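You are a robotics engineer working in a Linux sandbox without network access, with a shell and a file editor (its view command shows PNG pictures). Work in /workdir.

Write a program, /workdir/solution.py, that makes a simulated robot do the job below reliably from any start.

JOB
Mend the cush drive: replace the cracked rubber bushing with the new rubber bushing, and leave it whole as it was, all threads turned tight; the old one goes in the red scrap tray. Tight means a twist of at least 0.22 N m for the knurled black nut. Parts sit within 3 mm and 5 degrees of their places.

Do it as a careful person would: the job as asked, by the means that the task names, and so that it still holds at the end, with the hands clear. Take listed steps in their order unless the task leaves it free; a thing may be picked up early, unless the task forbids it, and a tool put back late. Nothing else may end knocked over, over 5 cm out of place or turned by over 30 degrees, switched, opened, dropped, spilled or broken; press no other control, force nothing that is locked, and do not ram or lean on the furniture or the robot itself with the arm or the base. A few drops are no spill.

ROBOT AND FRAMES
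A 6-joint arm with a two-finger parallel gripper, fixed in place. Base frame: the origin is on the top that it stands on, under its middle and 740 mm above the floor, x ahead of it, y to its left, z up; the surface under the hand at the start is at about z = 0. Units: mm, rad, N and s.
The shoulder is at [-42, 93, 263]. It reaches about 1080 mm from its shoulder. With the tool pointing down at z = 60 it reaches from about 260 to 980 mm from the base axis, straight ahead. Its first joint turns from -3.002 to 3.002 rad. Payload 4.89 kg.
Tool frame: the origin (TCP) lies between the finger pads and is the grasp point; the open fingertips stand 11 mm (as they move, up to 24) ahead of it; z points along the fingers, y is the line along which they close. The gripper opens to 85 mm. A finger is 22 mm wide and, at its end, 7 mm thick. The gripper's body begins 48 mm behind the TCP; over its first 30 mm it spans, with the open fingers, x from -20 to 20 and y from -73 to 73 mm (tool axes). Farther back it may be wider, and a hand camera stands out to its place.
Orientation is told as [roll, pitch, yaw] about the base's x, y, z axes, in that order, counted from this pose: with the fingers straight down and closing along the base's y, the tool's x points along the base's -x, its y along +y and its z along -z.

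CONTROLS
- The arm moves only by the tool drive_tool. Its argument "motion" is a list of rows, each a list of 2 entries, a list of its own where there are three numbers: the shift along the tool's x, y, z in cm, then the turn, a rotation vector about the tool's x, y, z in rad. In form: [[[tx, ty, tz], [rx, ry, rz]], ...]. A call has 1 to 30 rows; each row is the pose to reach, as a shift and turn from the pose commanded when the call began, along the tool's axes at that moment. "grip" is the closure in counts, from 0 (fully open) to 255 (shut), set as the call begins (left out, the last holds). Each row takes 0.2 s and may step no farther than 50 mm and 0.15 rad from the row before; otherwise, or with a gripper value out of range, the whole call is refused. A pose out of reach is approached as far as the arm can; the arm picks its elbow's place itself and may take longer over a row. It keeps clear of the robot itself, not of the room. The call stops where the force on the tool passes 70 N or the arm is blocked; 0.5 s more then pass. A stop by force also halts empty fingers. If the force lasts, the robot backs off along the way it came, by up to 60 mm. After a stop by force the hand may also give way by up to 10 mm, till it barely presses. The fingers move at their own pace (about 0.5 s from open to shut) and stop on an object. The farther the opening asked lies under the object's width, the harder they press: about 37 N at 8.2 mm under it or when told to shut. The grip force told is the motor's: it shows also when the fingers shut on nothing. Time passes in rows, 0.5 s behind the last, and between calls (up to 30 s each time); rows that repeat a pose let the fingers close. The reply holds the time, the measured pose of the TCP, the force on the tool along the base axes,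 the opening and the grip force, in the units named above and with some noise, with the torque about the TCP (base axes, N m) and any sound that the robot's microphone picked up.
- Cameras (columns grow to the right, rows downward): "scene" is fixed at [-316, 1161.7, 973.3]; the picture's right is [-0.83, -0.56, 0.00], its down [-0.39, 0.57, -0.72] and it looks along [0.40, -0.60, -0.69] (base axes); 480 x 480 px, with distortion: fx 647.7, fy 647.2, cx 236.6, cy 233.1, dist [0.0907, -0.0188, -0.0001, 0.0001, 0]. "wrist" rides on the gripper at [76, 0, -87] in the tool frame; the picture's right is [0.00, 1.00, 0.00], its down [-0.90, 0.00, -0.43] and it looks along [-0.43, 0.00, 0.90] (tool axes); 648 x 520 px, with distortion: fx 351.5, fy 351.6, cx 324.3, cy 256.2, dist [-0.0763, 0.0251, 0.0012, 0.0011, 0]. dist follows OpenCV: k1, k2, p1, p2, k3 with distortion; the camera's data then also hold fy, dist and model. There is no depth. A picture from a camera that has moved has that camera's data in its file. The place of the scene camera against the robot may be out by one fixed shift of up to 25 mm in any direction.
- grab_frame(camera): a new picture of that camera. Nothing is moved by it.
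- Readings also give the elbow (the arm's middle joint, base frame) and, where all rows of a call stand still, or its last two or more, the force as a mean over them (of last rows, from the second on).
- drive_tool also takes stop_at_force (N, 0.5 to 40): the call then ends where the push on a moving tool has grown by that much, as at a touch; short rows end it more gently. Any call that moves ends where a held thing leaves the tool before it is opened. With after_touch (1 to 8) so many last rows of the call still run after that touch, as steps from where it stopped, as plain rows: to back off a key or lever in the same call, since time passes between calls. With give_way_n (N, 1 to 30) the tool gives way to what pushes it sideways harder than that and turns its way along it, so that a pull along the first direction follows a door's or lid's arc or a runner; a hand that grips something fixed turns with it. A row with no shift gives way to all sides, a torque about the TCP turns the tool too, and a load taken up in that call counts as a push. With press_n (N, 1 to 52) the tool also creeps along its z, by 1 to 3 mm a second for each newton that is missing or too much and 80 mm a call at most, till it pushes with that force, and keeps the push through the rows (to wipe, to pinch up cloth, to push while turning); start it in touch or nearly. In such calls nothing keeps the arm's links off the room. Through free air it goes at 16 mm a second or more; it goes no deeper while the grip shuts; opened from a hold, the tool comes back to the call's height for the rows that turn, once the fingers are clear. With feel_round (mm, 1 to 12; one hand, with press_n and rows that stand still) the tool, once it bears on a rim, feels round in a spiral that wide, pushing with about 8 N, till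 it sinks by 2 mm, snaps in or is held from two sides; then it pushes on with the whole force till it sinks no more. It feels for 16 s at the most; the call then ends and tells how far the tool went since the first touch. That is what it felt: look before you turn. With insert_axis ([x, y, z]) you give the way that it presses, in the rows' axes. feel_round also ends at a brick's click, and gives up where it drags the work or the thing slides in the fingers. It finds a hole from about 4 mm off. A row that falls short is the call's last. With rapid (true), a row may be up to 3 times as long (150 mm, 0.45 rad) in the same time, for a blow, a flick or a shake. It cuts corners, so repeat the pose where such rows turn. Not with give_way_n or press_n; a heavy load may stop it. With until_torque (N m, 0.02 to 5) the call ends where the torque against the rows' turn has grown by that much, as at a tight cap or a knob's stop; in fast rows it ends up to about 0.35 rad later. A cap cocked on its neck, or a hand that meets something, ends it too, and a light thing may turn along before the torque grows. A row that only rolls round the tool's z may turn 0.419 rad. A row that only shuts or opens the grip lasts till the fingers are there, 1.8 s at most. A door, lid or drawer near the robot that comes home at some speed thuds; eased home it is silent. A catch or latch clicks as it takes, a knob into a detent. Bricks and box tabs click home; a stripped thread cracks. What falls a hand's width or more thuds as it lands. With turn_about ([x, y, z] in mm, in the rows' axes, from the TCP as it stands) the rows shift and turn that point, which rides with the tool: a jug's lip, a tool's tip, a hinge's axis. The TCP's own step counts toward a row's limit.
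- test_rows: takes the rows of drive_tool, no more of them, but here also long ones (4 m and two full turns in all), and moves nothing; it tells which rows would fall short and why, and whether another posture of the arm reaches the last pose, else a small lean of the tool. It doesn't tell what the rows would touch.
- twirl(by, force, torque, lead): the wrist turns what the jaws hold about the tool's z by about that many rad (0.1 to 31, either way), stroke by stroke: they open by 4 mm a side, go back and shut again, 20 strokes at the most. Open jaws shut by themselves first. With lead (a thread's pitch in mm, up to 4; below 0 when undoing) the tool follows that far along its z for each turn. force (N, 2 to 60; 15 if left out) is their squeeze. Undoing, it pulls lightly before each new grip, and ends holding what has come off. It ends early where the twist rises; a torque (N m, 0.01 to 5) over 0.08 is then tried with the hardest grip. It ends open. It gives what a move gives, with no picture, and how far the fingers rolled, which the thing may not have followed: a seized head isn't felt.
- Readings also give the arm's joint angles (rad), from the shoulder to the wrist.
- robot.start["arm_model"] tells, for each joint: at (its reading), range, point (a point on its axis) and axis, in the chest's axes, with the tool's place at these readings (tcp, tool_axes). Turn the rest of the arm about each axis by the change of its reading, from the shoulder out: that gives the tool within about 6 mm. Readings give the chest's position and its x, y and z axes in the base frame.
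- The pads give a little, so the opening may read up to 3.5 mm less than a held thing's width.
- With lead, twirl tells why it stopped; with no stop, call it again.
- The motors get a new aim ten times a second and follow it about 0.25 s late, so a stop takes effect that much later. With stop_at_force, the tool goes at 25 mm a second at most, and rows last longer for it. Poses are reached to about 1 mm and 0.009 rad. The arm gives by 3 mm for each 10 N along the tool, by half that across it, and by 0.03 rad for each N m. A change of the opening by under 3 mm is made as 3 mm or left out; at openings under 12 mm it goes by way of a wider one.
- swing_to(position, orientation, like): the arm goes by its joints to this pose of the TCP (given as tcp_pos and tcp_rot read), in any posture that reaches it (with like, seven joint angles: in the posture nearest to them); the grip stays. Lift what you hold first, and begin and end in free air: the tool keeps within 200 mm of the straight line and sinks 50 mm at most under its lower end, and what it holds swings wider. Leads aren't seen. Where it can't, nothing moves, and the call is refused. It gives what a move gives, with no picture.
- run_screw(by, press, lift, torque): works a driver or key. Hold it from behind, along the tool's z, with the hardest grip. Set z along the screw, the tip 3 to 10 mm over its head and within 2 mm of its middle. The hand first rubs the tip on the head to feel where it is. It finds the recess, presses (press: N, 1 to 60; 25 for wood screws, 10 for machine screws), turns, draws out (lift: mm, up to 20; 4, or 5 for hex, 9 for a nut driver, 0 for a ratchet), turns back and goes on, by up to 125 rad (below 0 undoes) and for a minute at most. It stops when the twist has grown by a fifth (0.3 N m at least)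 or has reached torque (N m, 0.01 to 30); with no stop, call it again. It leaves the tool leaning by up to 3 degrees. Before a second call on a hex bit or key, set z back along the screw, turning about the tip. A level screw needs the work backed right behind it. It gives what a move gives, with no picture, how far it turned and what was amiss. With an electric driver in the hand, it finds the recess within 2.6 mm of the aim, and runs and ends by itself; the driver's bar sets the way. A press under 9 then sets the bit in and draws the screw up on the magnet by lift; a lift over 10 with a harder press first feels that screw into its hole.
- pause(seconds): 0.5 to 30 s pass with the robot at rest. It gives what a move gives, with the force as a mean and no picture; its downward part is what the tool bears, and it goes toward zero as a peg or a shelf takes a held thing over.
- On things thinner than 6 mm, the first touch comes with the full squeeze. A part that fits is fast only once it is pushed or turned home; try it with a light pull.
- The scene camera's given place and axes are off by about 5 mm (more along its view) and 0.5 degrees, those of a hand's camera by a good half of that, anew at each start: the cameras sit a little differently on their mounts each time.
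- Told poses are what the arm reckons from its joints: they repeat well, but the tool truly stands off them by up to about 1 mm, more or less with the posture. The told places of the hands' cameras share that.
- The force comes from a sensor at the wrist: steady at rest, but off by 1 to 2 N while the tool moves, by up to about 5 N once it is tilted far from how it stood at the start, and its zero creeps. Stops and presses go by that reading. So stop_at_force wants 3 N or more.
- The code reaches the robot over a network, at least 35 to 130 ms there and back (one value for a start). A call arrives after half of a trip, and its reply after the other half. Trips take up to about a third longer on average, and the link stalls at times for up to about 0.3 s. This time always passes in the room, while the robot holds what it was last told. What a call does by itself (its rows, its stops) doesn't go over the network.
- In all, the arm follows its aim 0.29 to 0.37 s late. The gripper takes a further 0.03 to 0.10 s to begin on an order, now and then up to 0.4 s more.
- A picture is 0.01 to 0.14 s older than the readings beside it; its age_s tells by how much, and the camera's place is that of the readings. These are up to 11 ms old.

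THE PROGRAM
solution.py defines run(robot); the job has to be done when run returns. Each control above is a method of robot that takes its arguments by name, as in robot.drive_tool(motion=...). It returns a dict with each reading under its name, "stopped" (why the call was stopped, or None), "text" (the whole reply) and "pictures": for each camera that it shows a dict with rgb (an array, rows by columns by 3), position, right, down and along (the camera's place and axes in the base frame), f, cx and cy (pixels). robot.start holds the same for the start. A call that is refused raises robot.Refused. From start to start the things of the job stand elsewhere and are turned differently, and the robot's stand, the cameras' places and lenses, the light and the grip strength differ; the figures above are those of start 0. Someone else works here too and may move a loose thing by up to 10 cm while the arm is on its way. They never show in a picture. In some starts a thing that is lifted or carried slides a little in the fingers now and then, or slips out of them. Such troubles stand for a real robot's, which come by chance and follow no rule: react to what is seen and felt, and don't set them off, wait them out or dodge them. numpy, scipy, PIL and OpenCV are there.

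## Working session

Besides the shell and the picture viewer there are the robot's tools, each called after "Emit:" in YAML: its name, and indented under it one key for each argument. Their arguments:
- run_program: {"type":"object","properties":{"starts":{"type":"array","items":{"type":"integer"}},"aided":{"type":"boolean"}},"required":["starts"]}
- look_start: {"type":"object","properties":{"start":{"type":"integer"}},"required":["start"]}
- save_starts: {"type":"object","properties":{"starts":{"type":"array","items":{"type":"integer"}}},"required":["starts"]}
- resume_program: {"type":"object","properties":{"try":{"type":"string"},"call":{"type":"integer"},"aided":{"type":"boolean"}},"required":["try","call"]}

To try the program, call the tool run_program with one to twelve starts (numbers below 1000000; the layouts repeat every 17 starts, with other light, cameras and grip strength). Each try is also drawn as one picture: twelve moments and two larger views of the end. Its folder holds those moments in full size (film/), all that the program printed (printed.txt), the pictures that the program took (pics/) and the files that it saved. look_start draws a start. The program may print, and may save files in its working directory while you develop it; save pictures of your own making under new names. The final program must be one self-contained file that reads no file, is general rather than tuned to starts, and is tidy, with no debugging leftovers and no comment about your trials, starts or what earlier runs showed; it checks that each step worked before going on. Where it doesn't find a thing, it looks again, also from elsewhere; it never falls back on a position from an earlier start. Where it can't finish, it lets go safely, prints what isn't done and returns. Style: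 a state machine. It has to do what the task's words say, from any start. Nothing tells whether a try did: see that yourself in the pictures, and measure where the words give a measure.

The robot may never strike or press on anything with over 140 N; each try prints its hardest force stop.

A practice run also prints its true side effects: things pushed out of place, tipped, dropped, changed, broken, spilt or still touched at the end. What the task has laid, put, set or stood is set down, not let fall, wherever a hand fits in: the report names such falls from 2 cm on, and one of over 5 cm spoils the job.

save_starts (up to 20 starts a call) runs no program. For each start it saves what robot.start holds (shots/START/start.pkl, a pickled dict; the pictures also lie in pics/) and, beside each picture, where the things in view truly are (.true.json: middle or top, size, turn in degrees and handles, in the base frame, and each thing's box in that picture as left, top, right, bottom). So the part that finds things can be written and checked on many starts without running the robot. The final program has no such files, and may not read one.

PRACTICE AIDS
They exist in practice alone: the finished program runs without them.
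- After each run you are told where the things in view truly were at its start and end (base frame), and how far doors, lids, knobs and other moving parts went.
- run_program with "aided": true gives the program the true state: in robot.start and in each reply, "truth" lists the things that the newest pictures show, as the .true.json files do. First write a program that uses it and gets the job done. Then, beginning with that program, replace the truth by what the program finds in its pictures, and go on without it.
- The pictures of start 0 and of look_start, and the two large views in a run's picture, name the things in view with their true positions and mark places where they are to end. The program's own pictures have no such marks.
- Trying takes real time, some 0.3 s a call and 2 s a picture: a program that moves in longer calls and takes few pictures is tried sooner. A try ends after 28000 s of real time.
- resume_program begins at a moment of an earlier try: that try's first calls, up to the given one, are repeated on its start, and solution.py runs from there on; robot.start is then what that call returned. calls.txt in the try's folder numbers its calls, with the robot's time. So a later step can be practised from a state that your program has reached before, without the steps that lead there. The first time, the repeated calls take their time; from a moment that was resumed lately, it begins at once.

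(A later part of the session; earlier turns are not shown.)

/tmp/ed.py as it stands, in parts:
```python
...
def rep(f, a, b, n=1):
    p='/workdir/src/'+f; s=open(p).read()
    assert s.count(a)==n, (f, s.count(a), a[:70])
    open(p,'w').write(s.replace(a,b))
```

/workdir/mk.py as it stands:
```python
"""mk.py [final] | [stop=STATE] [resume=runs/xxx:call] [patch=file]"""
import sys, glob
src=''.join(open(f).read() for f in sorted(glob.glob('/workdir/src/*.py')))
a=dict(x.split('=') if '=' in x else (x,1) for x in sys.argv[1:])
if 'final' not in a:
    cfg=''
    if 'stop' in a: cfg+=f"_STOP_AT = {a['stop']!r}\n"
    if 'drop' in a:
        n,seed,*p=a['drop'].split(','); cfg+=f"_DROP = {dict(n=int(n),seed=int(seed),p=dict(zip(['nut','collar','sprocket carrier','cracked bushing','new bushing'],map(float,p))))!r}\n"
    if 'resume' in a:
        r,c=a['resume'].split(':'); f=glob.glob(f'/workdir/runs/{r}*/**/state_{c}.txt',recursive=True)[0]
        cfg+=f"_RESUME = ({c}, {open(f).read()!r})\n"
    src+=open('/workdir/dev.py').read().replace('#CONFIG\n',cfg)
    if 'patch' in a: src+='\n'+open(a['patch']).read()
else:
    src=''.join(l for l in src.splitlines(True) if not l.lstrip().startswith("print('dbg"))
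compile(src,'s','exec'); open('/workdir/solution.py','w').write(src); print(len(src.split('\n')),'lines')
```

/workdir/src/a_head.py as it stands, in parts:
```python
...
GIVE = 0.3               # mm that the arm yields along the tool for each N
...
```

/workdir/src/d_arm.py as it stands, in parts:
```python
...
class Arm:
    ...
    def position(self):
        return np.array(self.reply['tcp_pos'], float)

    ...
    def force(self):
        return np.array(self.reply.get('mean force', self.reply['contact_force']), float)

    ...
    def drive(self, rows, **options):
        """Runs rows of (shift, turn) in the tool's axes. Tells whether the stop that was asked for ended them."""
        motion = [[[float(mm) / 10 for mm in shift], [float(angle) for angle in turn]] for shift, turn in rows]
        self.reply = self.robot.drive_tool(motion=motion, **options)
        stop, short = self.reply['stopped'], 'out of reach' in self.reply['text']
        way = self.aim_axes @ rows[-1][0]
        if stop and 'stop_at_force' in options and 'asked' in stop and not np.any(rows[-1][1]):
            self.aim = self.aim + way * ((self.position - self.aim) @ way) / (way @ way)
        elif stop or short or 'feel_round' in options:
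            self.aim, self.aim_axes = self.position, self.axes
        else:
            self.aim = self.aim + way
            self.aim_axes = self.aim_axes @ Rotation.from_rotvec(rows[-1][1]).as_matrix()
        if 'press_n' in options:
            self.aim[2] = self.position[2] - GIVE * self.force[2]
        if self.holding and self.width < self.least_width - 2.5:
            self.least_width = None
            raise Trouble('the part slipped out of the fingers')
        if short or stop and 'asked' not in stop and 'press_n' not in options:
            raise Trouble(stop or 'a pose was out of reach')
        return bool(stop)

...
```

Emit:
run_program:
  starts: [63,64,65,66,67,68,69,70,71,72,73,74]
  aided: true

```text
start 63: the program ran to its end; ended at 582 s after 363 calls; force stops 0; side effects: none; picture: runs/044_start63/film.png
truly, at the start (base frame, mm): new rubber bushing middle [645.0, -273.0, 16.0], turned 76.0 degrees; black rubber bushing middle [492.0, -399.0, 61.0], turned 135.0 degrees; black rubber bushing middle [534.0, -357.0, 61.0], turned 135.0 degrees; gold sprocket carrier middle [492.0, -357.0, 78.0], turned 135.0 degrees; axle collar middle [492.0, -357.0, 108.0], turned 135.0 degrees; knurled black nut middle [492.0, -357.0, 124.0], turned 135.0 degrees; red scrap tray inside top [354.0, -198.0, 4.0], turned 135.0 degrees; red scrap tray middle [354.0, -198.0, 15.0], turned 135.0 degrees; small yellow marked gear middle [484.0, -25.0, 9.0], turned 130.0 degrees
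truly, at the end (base frame, mm): black rubber bushing middle [492.0, -399.0, 61.0], turned 135.0 degrees; black rubber bushing middle [534.0, -357.0, 61.0], turned 135.0 degrees; gold sprocket carrier middle [492.0, -357.0, 78.0], turned 135.0 degrees; axle collar middle [491.0, -357.0, 108.0], turned 150.0 degrees; knurled black nut middle [492.0, -357.0, 124.0], turned -142.0 degrees; cracked rubber bushing middle [354.0, -198.0, 20.0], turned 135.0 degrees; red scrap tray inside top [354.0, -198.0, 4.0], turned 135.0 degrees; leaflet middle [312.0, -566.0, 133.0], turned 118.0 degrees; red scrap tray middle [354.0, -198.0, 15.0], turned 135.0 degrees; blue brake shoes box middle [796.0, -364.0, 16.0], turned 137.0 degrees
PICK_UP (new bushing): it has been moved
The cush drive is mended.

start 64: the program ran to its end; ended at 534 s after 323 calls; force stops 0; side effects: none; picture: runs/044_start64/film.png
truly, at the start (base frame, mm): new rubber bushing middle [291.0, 696.0, 16.0], turned -148.0 degrees; black rubber bushing middle [125.0, 630.0, 61.0], turned -90.0 degrees; gold sprocket carrier middle [155.0, 600.0, 78.0], turned -90.0 degrees; axle collar middle [155.0, 600.0, 108.0], turned -90.0 degrees; knurled black nut middle [155.0, 600.0, 124.0], turned -90.0 degrees; red scrap tray inside top [140.0, 390.0, 4.0], turned -90.0 degrees; red scrap tray middle [140.0, 390.0, 15.0], turned -90.0 degrees; small yellow marked gear middle [-75.0, 360.0, 9.0], turned -96.0 degrees
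truly, at the end (base frame, mm): black rubber bushing middle [125.0, 630.0, 61.0], turned -90.0 degrees; gold sprocket carrier middle [155.0, 600.0, 78.0], turned -90.0 degrees; axle collar middle [155.0, 600.0, 108.0], turned -76.0 degrees; knurled black nut middle [155.0, 600.0, 124.0], turned 81.0 degrees; cracked rubber bushing middle [141.0, 389.0, 20.0], turned -90.0 degrees; red scrap tray inside top [140.0, 390.0, 4.0], turned -90.0 degrees; red scrap tray middle [140.0, 390.0, 15.0], turned -90.0 degrees; leaflet middle [487.0, 698.0, 133.0], turned -101.0 degrees; blue brake shoes box middle [-55.0, 820.0, 16.0], turned -88.0 degrees
The cush drive is mended.

start 65: the program ran to its end; ended at 515 s after 330 calls; force stops 0; side effects: none; picture: runs/044_start65/film.png
truly, at the start (base frame, mm): new rubber bushing middle [348.0, 360.0, 16.0], turned 40.0 degrees; black rubber bushing middle [357.0, 450.0, 61.0], turned -135.0 degrees; black rubber bushing middle [357.0, 534.0, 61.0], turned -135.0 degrees; gold sprocket carrier middle [357.0, 492.0, 78.0], turned -135.0 degrees; axle collar middle [357.0, 492.0, 108.0], turned -135.0 degrees; knurled black nut middle [357.0, 492.0, 124.0], turned -135.0 degrees; red scrap tray inside top [198.0, 354.0, 4.0], turned -135.0 degrees; leaflet middle [488.0, 238.0, 133.0], turned -144.0 degrees
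truly, at the end (base frame, mm): black rubber bushing middle [357.0, 534.0, 61.0], turned -135.0 degrees; gold sprocket carrier middle [357.0, 492.0, 78.0], turned -134.0 degrees; axle collar middle [357.0, 491.0, 108.0], turned -135.0 degrees; knurled black nut middle [357.0, 492.0, 124.0], turned 20.0 degrees; cracked rubber bushing middle [198.0, 352.0, 20.0], turned -136.0 degrees; red scrap tray inside top [198.0, 354.0, 4.0], turned -135.0 degrees; leaflet middle [488.0, 238.0, 133.0], turned -144.0 degrees; red scrap tray middle [198.0, 354.0, 15.0], turned -135.0 degrees; blue brake shoes box middle [364.0, 796.0, 16.0], turned -133.0 degrees
The cush drive is mended.

start 66: the program ran to its end; ended at 524 s after 322 calls; force stops 0; side effects: none; picture: runs/044_start66/film.png
truly, at the start (base frame, mm): new rubber bushing middle [733.0, -216.0, 16.0], turned -100.0 degrees; black rubber bushing middle [485.0, -322.0, 61.0], turned 135.0 degrees; black rubber bushing middle [569.0, -322.0, 61.0], turned 135.0 degrees; gold sprocket carrier middle [527.0, -322.0, 78.0], turned 135.0 degrees; axle collar middle [527.0, -322.0, 108.0], turned 135.0 degrees; knurled black nut middle [527.0, -322.0, 124.0], turned 135.0 degrees; red scrap tray inside top [389.0, -163.0, 4.0], turned 135.0 degrees; leaflet middle [241.0, -437.0, 133.0], turned 128.0 degrees
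truly, at the end (base frame, mm): black rubber bushing middle [569.0, -322.0, 61.0], turned 135.0 degrees; gold sprocket carrier middle [527.0, -322.0, 78.0], turned 135.0 degrees; axle collar middle [527.0, -322.0, 108.0], turned 135.0 degrees; knurled black nut middle [527.0, -322.0, 124.0], turned -154.0 degrees; cracked rubber bushing middle [388.0, -162.0, 20.0], turned 135.0 degrees; red scrap tray inside top [389.0, -163.0, 4.0], turned 135.0 degrees; red scrap tray middle [389.0, -163.0, 15.0], turned 135.0 degrees; leaflet middle [241.0, -437.0, 133.0], turned 128.0 degrees; blue brake shoes box middle [831.0, -329.0, 16.0], turned 137.0 degrees
PARK (nut): the part slipped out of the fingers
The cush drive is mended.

start 67: the program ran to its end; ended at 554 s after 337 calls; force stops 0; side effects: none; picture: runs/044_start67/film.png
truly, at the start (base frame, mm): new rubber bushing middle [207.0, 775.0, 16.0], turned -93.0 degrees; black rubber bushing middle [175.0, 580.0, 61.0], turned -90.0 degrees; gold sprocket carrier middle [205.0, 550.0, 78.0], turned -90.0 degrees; axle collar middle [205.0, 550.0, 108.0], turned -90.0 degrees; knurled black nut middle [205.0, 550.0, 124.0], turned -90.0 degrees; cracked rubber bushing middle [175.0, 520.0, 61.0], turned -90.0 degrees; red scrap tray inside top [190.0, 340.0, 4.0], turned -90.0 degrees; small yellow marked gear middle [-25.0, 310.0, 9.0], turned -96.0 degrees
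truly, at the end (base frame, mm): black rubber bushing middle [175.0, 580.0, 61.0], turned -90.0 degrees; gold sprocket carrier middle [205.0, 550.0, 78.0], turned -90.0 degrees; axle collar middle [205.0, 550.0, 108.0], turned -44.0 degrees; knurled black nut middle [205.0, 550.0, 124.0], turned 44.0 degrees; cracked rubber bushing middle [189.0, 340.0, 20.0], turned -90.0 degrees; red scrap tray inside top [190.0, 340.0, 4.0], turned -90.0 degrees; leaflet middle [423.0, 497.0, 133.0], turned -90.0 degrees; red scrap tray middle [190.0, 340.0, 15.0], turned -90.0 degrees; blue brake shoes box middle [-5.0, 770.0, 16.0], turned -88.0 degrees
The cush drive is mended.

start 68: the program ran to its end; ended at 548 s after 332 calls; force stops 0; side effects: none; picture: runs/044_start68/film.png
truly, at the start (base frame, mm): new rubber bushing middle [278.0, 594.0, 16.0], turned -83.0 degrees; black rubber bushing middle [125.0, 630.0, 61.0], turned -90.0 degrees; gold sprocket carrier middle [155.0, 600.0, 78.0], turned -90.0 degrees; axle collar middle [155.0, 600.0, 108.0], turned -90.0 degrees; knurled black nut middle [155.0, 600.0, 124.0], turned -90.0 degrees; red scrap tray inside top [140.0, 390.0, 4.0], turned -90.0 degrees; leaflet middle [474.0, 552.0, 133.0], turned -81.0 degrees; rubber grease tub middle [590.0, 50.0, 40.0], turned -76.0 degrees; red scrap tray middle [140.0, 390.0, 15.0], turned -90.0 degrees
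truly, at the end (base frame, mm): black rubber bushing middle [125.0, 630.0, 61.0], turned -90.0 degrees; gold sprocket carrier middle [155.0, 600.0, 78.0], turned -90.0 degrees; axle collar middle [155.0, 600.0, 108.0], turned -75.0 degrees; knurled black nut middle [155.0, 600.0, 124.0], turned 77.0 degrees; cracked rubber bushing middle [140.0, 389.0, 20.0], turned -90.0 degrees; red scrap tray inside top [140.0, 390.0, 4.0], turned -90.0 degrees; red scrap tray middle [140.0, 390.0, 15.0], turned -90.0 degrees; leaflet middle [474.0, 552.0, 133.0], turned -81.0 degrees; blue brake shoes box middle [-55.0, 820.0, 16.0], turned -88.0 degrees
The cush drive is mended.

start 69: the program ran to its end; ended at 76 s after 36 calls; force stops 0; side effects: none; picture: runs/044_start69/film.png
truly, at the start (base frame, mm): new rubber bushing middle [671.0, -338.0, 16.0], turned 127.0 degrees; black rubber bushing middle [492.0, -315.0, 61.0], turned -45.0 degrees; gold sprocket carrier middle [534.0, -315.0, 78.0], turned -45.0 degrees; axle collar middle [534.0, -315.0, 108.0], turned -45.0 degrees; knurled black nut middle [534.0, -315.0, 124.0], turned -45.0 degrees; cracked rubber bushing middle [534.0, -357.0, 61.0], turned -45.0 degrees; red scrap tray inside top [672.0, -474.0, 4.0], turned -45.0 degrees; blue brake shoes box middle [230.0, -308.0, 16.0], turned -43.0 degrees
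truly, at the end (base frame, mm): new rubber bushing middle [671.0, -338.0, 16.0], turned 127.0 degrees; gold sprocket carrier middle [534.0, -315.0, 78.0], turned -45.0 degrees; axle collar middle [534.0, -315.0, 108.0], turned -45.0 degrees; knurled black nut middle [534.0, -315.0, 124.0], turned -45.0 degrees; cracked rubber bushing middle [534.0, -357.0, 61.0], turned -45.0 degrees; red scrap tray inside top [672.0, -474.0, 4.0], turned -45.0 degrees; leaflet middle [737.0, -140.0, 133.0], turned -43.0 degrees; red scrap tray middle [672.0, -474.0, 15.0], turned -45.0 degrees
FIND_DRIVE (nut): the drive was not found
Not done: the nut was to be on the bench, and is home in the drive.
Not done: the collar was to be on the bench, and is home in the drive.
Not done: the sprocket carrier was to be on the bench, and is home in the drive.
Not done: the cracked bushing was to be in the scrap tray, and is home in the drive.
Not done: the new bushing was to be home in the drive, and is out of sight.
Not done: the sprocket carrier was to be home in the drive, and is home in the drive.
Not done: the collar was to be home in the drive, and is home in the drive.
Not done: the nut was to be home in the drive, and is home in the drive.

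start 70: the program ran to its end; ended at 535 s after 320 calls; force stops 0; side effects: none; picture: runs/044_start70/film.png
truly, at the start (base frame, mm): new rubber bushing middle [261.0, -476.0, 16.0], turned -167.0 degrees; black rubber bushing middle [350.0, -456.0, 61.0], turned -45.0 degrees; gold sprocket carrier middle [392.0, -456.0, 78.0], turned -45.0 degrees; axle collar middle [392.0, -456.0, 108.0], turned -45.0 degrees; knurled black nut middle [392.0, -456.0, 124.0], turned -45.0 degrees; cracked rubber bushing middle [392.0, -498.0, 61.0], turned -45.0 degrees; red scrap tray inside top [530.0, -615.0, 4.0], turned -45.0 degrees; blue brake shoes box middle [88.0, -449.0, 16.0], turned -43.0 degrees
truly, at the end (base frame, mm): new rubber bushing middle [392.0, -498.0, 61.0], turned -82.0 degrees; gold sprocket carrier middle [393.0, -456.0, 78.0], turned -45.0 degrees; axle collar middle [393.0, -456.0, 108.0], turned -45.0 degrees; knurled black nut middle [392.0, -456.0, 124.0], turned 104.0 degrees; cracked rubber bushing middle [531.0, -616.0, 20.0], turned -45.0 degrees; red scrap tray inside top [530.0, -615.0, 4.0], turned -45.0 degrees; leaflet middle [642.0, -342.0, 133.0], turned -53.0 degrees; red scrap tray middle [530.0, -615.0, 15.0], turned -45.0 degrees; blue brake shoes box middle [88.0, -449.0, 16.0], turned -43.0 degrees
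The cush drive is mended.

start 71: the program ran to its end; ended at 543 s after 329 calls; force stops 0; side effects: none; picture: runs/044_start71/film.png
truly, at the start (base frame, mm): new rubber bushing middle [398.0, -404.0, 16.0], turned 25.0 degrees; black rubber bushing middle [492.0, -315.0, 61.0], turned -45.0 degrees; gold sprocket carrier middle [534.0, -315.0, 78.0], turned -45.0 degrees; axle collar middle [534.0, -315.0, 108.0], turned -45.0 degrees; knurled black nut middle [534.0, -315.0, 124.0], turned -45.0 degrees; cracked rubber bushing middle [534.0, -357.0, 61.0], turned -45.0 degrees; red scrap tray inside top [672.0, -474.0, 4.0], turned -45.0 degrees; blue brake shoes box middle [230.0, -308.0, 16.0], turned -43.0 degrees
truly, at the end (base frame, mm): new rubber bushing middle [534.0, -357.0, 61.0], turned 111.0 degrees; gold sprocket carrier middle [534.0, -315.0, 78.0], turned -45.0 degrees; axle collar middle [534.0, -315.0, 108.0], turned -45.0 degrees; knurled black nut middle [534.0, -315.0, 124.0], turned 108.0 degrees; cracked rubber bushing middle [673.0, -474.0, 20.0], turned -45.0 degrees; red scrap tray inside top [672.0, -474.0, 4.0], turned -45.0 degrees; red scrap tray middle [672.0, -474.0, 15.0], turned -45.0 degrees; leaflet middle [699.0, -62.0, 133.0], turned -61.0 degrees; blue brake shoes box middle [230.0, -308.0, 16.0], turned -43.0 degrees
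The cush drive is mended.

start 72: the program ran to its end; ended at 571 s after 345 calls; force stops 0; side effects: none; picture: runs/044_start72/film.png
truly, at the start (base frame, mm): new rubber bushing middle [650.0, -351.0, 16.0], turned 18.0 degrees; black rubber bushing middle [492.0, -399.0, 61.0], turned 135.0 degrees; black rubber bushing middle [534.0, -357.0, 61.0], turned 135.0 degrees; gold sprocket carrier middle [492.0, -357.0, 78.0], turned 135.0 degrees; axle collar middle [492.0, -357.0, 108.0], turned 135.0 degrees; knurled black nut middle [492.0, -357.0, 124.0], turned 135.0 degrees; cracked rubber bushing middle [492.0, -315.0, 61.0], turned 135.0 degrees; red scrap tray inside top [354.0, -198.0, 4.0], turned 135.0 degrees; small yellow marked gear middle [484.0, -25.0, 9.0], turned 130.0 degrees; red scrap tray middle [354.0, -198.0, 15.0], turned 135.0 degrees
truly, at the end (base frame, mm): black rubber bushing middle [492.0, -399.0, 61.0], turned 135.0 degrees; black rubber bushing middle [534.0, -357.0, 61.0], turned 135.0 degrees; gold sprocket carrier middle [491.0, -357.0, 78.0], turned 135.0 degrees; axle collar middle [492.0, -357.0, 108.0], turned 136.0 degrees; knurled black nut middle [492.0, -357.0, 124.0], turned -68.0 degrees; cracked rubber bushing middle [352.0, -198.0, 20.0], turned 135.0 degrees; red scrap tray inside top [354.0, -198.0, 4.0], turned 135.0 degrees; leaflet middle [231.0, -452.0, 133.0], turned 118.0 degrees; red scrap tray middle [354.0, -198.0, 15.0], turned 135.0 degrees; blue brake shoes box middle [796.0, -364.0, 16.0], turned 137.0 degrees
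PICK_UP (nut): it has been moved
The cush drive is mended.

start 73: the program ran to its end; ended at 664 s after 416 calls; force stops 0; side effects: none; picture: runs/044_start73/film.png
truly, at the start (base frame, mm): new rubber bushing middle [463.0, -138.0, 16.0], turned -42.0 degrees; black rubber bushing middle [570.0, -115.0, 61.0], turned 0.0 degrees; black rubber bushing middle [570.0, -174.0, 61.0], turned 0.0 degrees; gold sprocket carrier middle [600.0, -145.0, 78.0], turned 0.0 degrees; axle collar middle [600.0, -145.0, 108.0], turned 0.0 degrees; knurled black nut middle [600.0, -145.0, 124.0], turned 0.0 degrees; red scrap tray inside top [810.0, -160.0, 4.0], turned 0.0 degrees; blue brake shoes box middle [380.0, -355.0, 16.0], turned 2.0 degrees
truly, at the end (base frame, mm): black rubber bushing middle [570.0, -174.0, 61.0], turned 0.0 degrees; gold sprocket carrier middle [600.0, -144.0, 78.0], turned 0.0 degrees; axle collar middle [600.0, -144.0, 108.0], turned -5.0 degrees; knurled black nut middle [600.0, -145.0, 124.0], turned 23.0 degrees; cracked rubber bushing middle [811.0, -156.0, 20.0], turned 0.0 degrees; red scrap tray inside top [811.0, -159.0, 4.0], turned 0.0 degrees; red scrap tray middle [811.0, -159.0, 15.0], turned 0.0 degrees; leaflet middle [709.0, 156.0, 133.0], turned 7.0 degrees; blue brake shoes box middle [380.0, -355.0, 16.0], turned 2.0 degrees; small yellow marked gear middle [840.0, -375.0, 9.0], turned -5.0 degrees
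PARK (collar): the part slipped out of the fingers
FIT (nut): the part slipped out of the fingers
TIGHTEN (nut): row 1 steps farther than a row can; nothing moved
RECOVER (nut): row 1 steps farther than a row can; nothing moved
RECOVER (nut): row 1 steps farther than a row can; nothing moved
RECOVER (nut): row 1 steps farther than a row can; nothing moved
RECOVER (nut): row 1 steps farther than a row can; nothing moved
RECOVER (nut): row 1 steps farther than a row can; nothing moved
RECOVER (nut): row 1 steps farther than a row can; nothing moved
RECOVER (nut): row 1 steps farther than a row can; nothing moved
RECOVER (nut): row 1 steps farther than a row can; nothing moved
RECOVER (nut): row 1 steps farther than a row can; nothing moved
RECOVER (nut): row 1 steps farther than a row can; nothing moved
RECOVER (nut): row 1 steps farther than a row can; nothing moved
RECOVER (nut): row 1 steps farther than a row can; nothing moved
RECOVER (nut): row 1 steps farther than a row can; nothing moved
RECOVER (nut): row 1 steps farther than a row can; nothing moved
RECOVER (nut): row 1 steps farther than a row can; nothing moved
RECOVER (nut): row 1 steps farther than a row can; nothing moved
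RECOVER (nut): row 1 steps farther than a row can; nothing moved
RECOVER (nut): row 1 steps farther than a row can; nothing moved
RECOVER (nut): row 1 steps farther than a row can; nothing moved
RECOVER (nut): row 1 steps farther than a row can; nothing moved
RECOVER (nut): row 1 steps farther than a row can; nothing moved
RECOVER (nut): row 1 steps farther than a row can; nothing moved
RECOVER (nut): row 1 steps farther than a row can; nothing moved
RECOVER (nut): row 1 steps farther than a row can; nothing moved
Not done: the nut was to be home in the drive, and is out of sight.
GIVE_UP (nut): row 1 steps farther than a row can; nothing moved

start 74: the program ran to its end; ended at 536 s after 330 calls; force stops 0; side effects: none; picture: runs/044_start74/film.png
truly, at the start (base frame, mm): new rubber bushing middle [311.0, -394.0, 16.0], turned -98.0 degrees; black rubber bushing middle [414.0, -392.0, 61.0], turned 135.0 degrees; black rubber bushing middle [498.0, -392.0, 61.0], turned 135.0 degrees; gold sprocket carrier middle [456.0, -392.0, 78.0], turned 135.0 degrees; axle collar middle [456.0, -392.0, 108.0], turned 135.0 degrees; knurled black nut middle [456.0, -392.0, 124.0], turned 135.0 degrees; red scrap tray inside top [318.0, -233.0, 4.0], turned 135.0 degrees; red scrap tray middle [318.0, -233.0, 15.0], turned 135.0 degrees; leaflet middle [240.0, -617.0, 133.0], turned 133.0 degrees
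truly, at the end (base frame, mm): black rubber bushing middle [498.0, -392.0, 61.0], turned 135.0 degrees; gold sprocket carrier middle [456.0, -393.0, 78.0], turned 135.0 degrees; axle collar middle [456.0, -392.0, 108.0], turned 136.0 degrees; knurled black nut middle [456.0, -392.0, 124.0], turned -58.0 degrees; cracked rubber bushing middle [315.0, -233.0, 20.0], turned 135.0 degrees; red scrap tray inside top [318.0, -233.0, 4.0], turned 135.0 degrees; red scrap tray middle [318.0, -233.0, 15.0], turned 135.0 degrees; leaflet middle [240.0, -617.0, 133.0], turned 133.0 degrees; blue brake shoes box middle [760.0, -399.0, 16.0], turned 137.0 degrees
The cush drive is mended.
```

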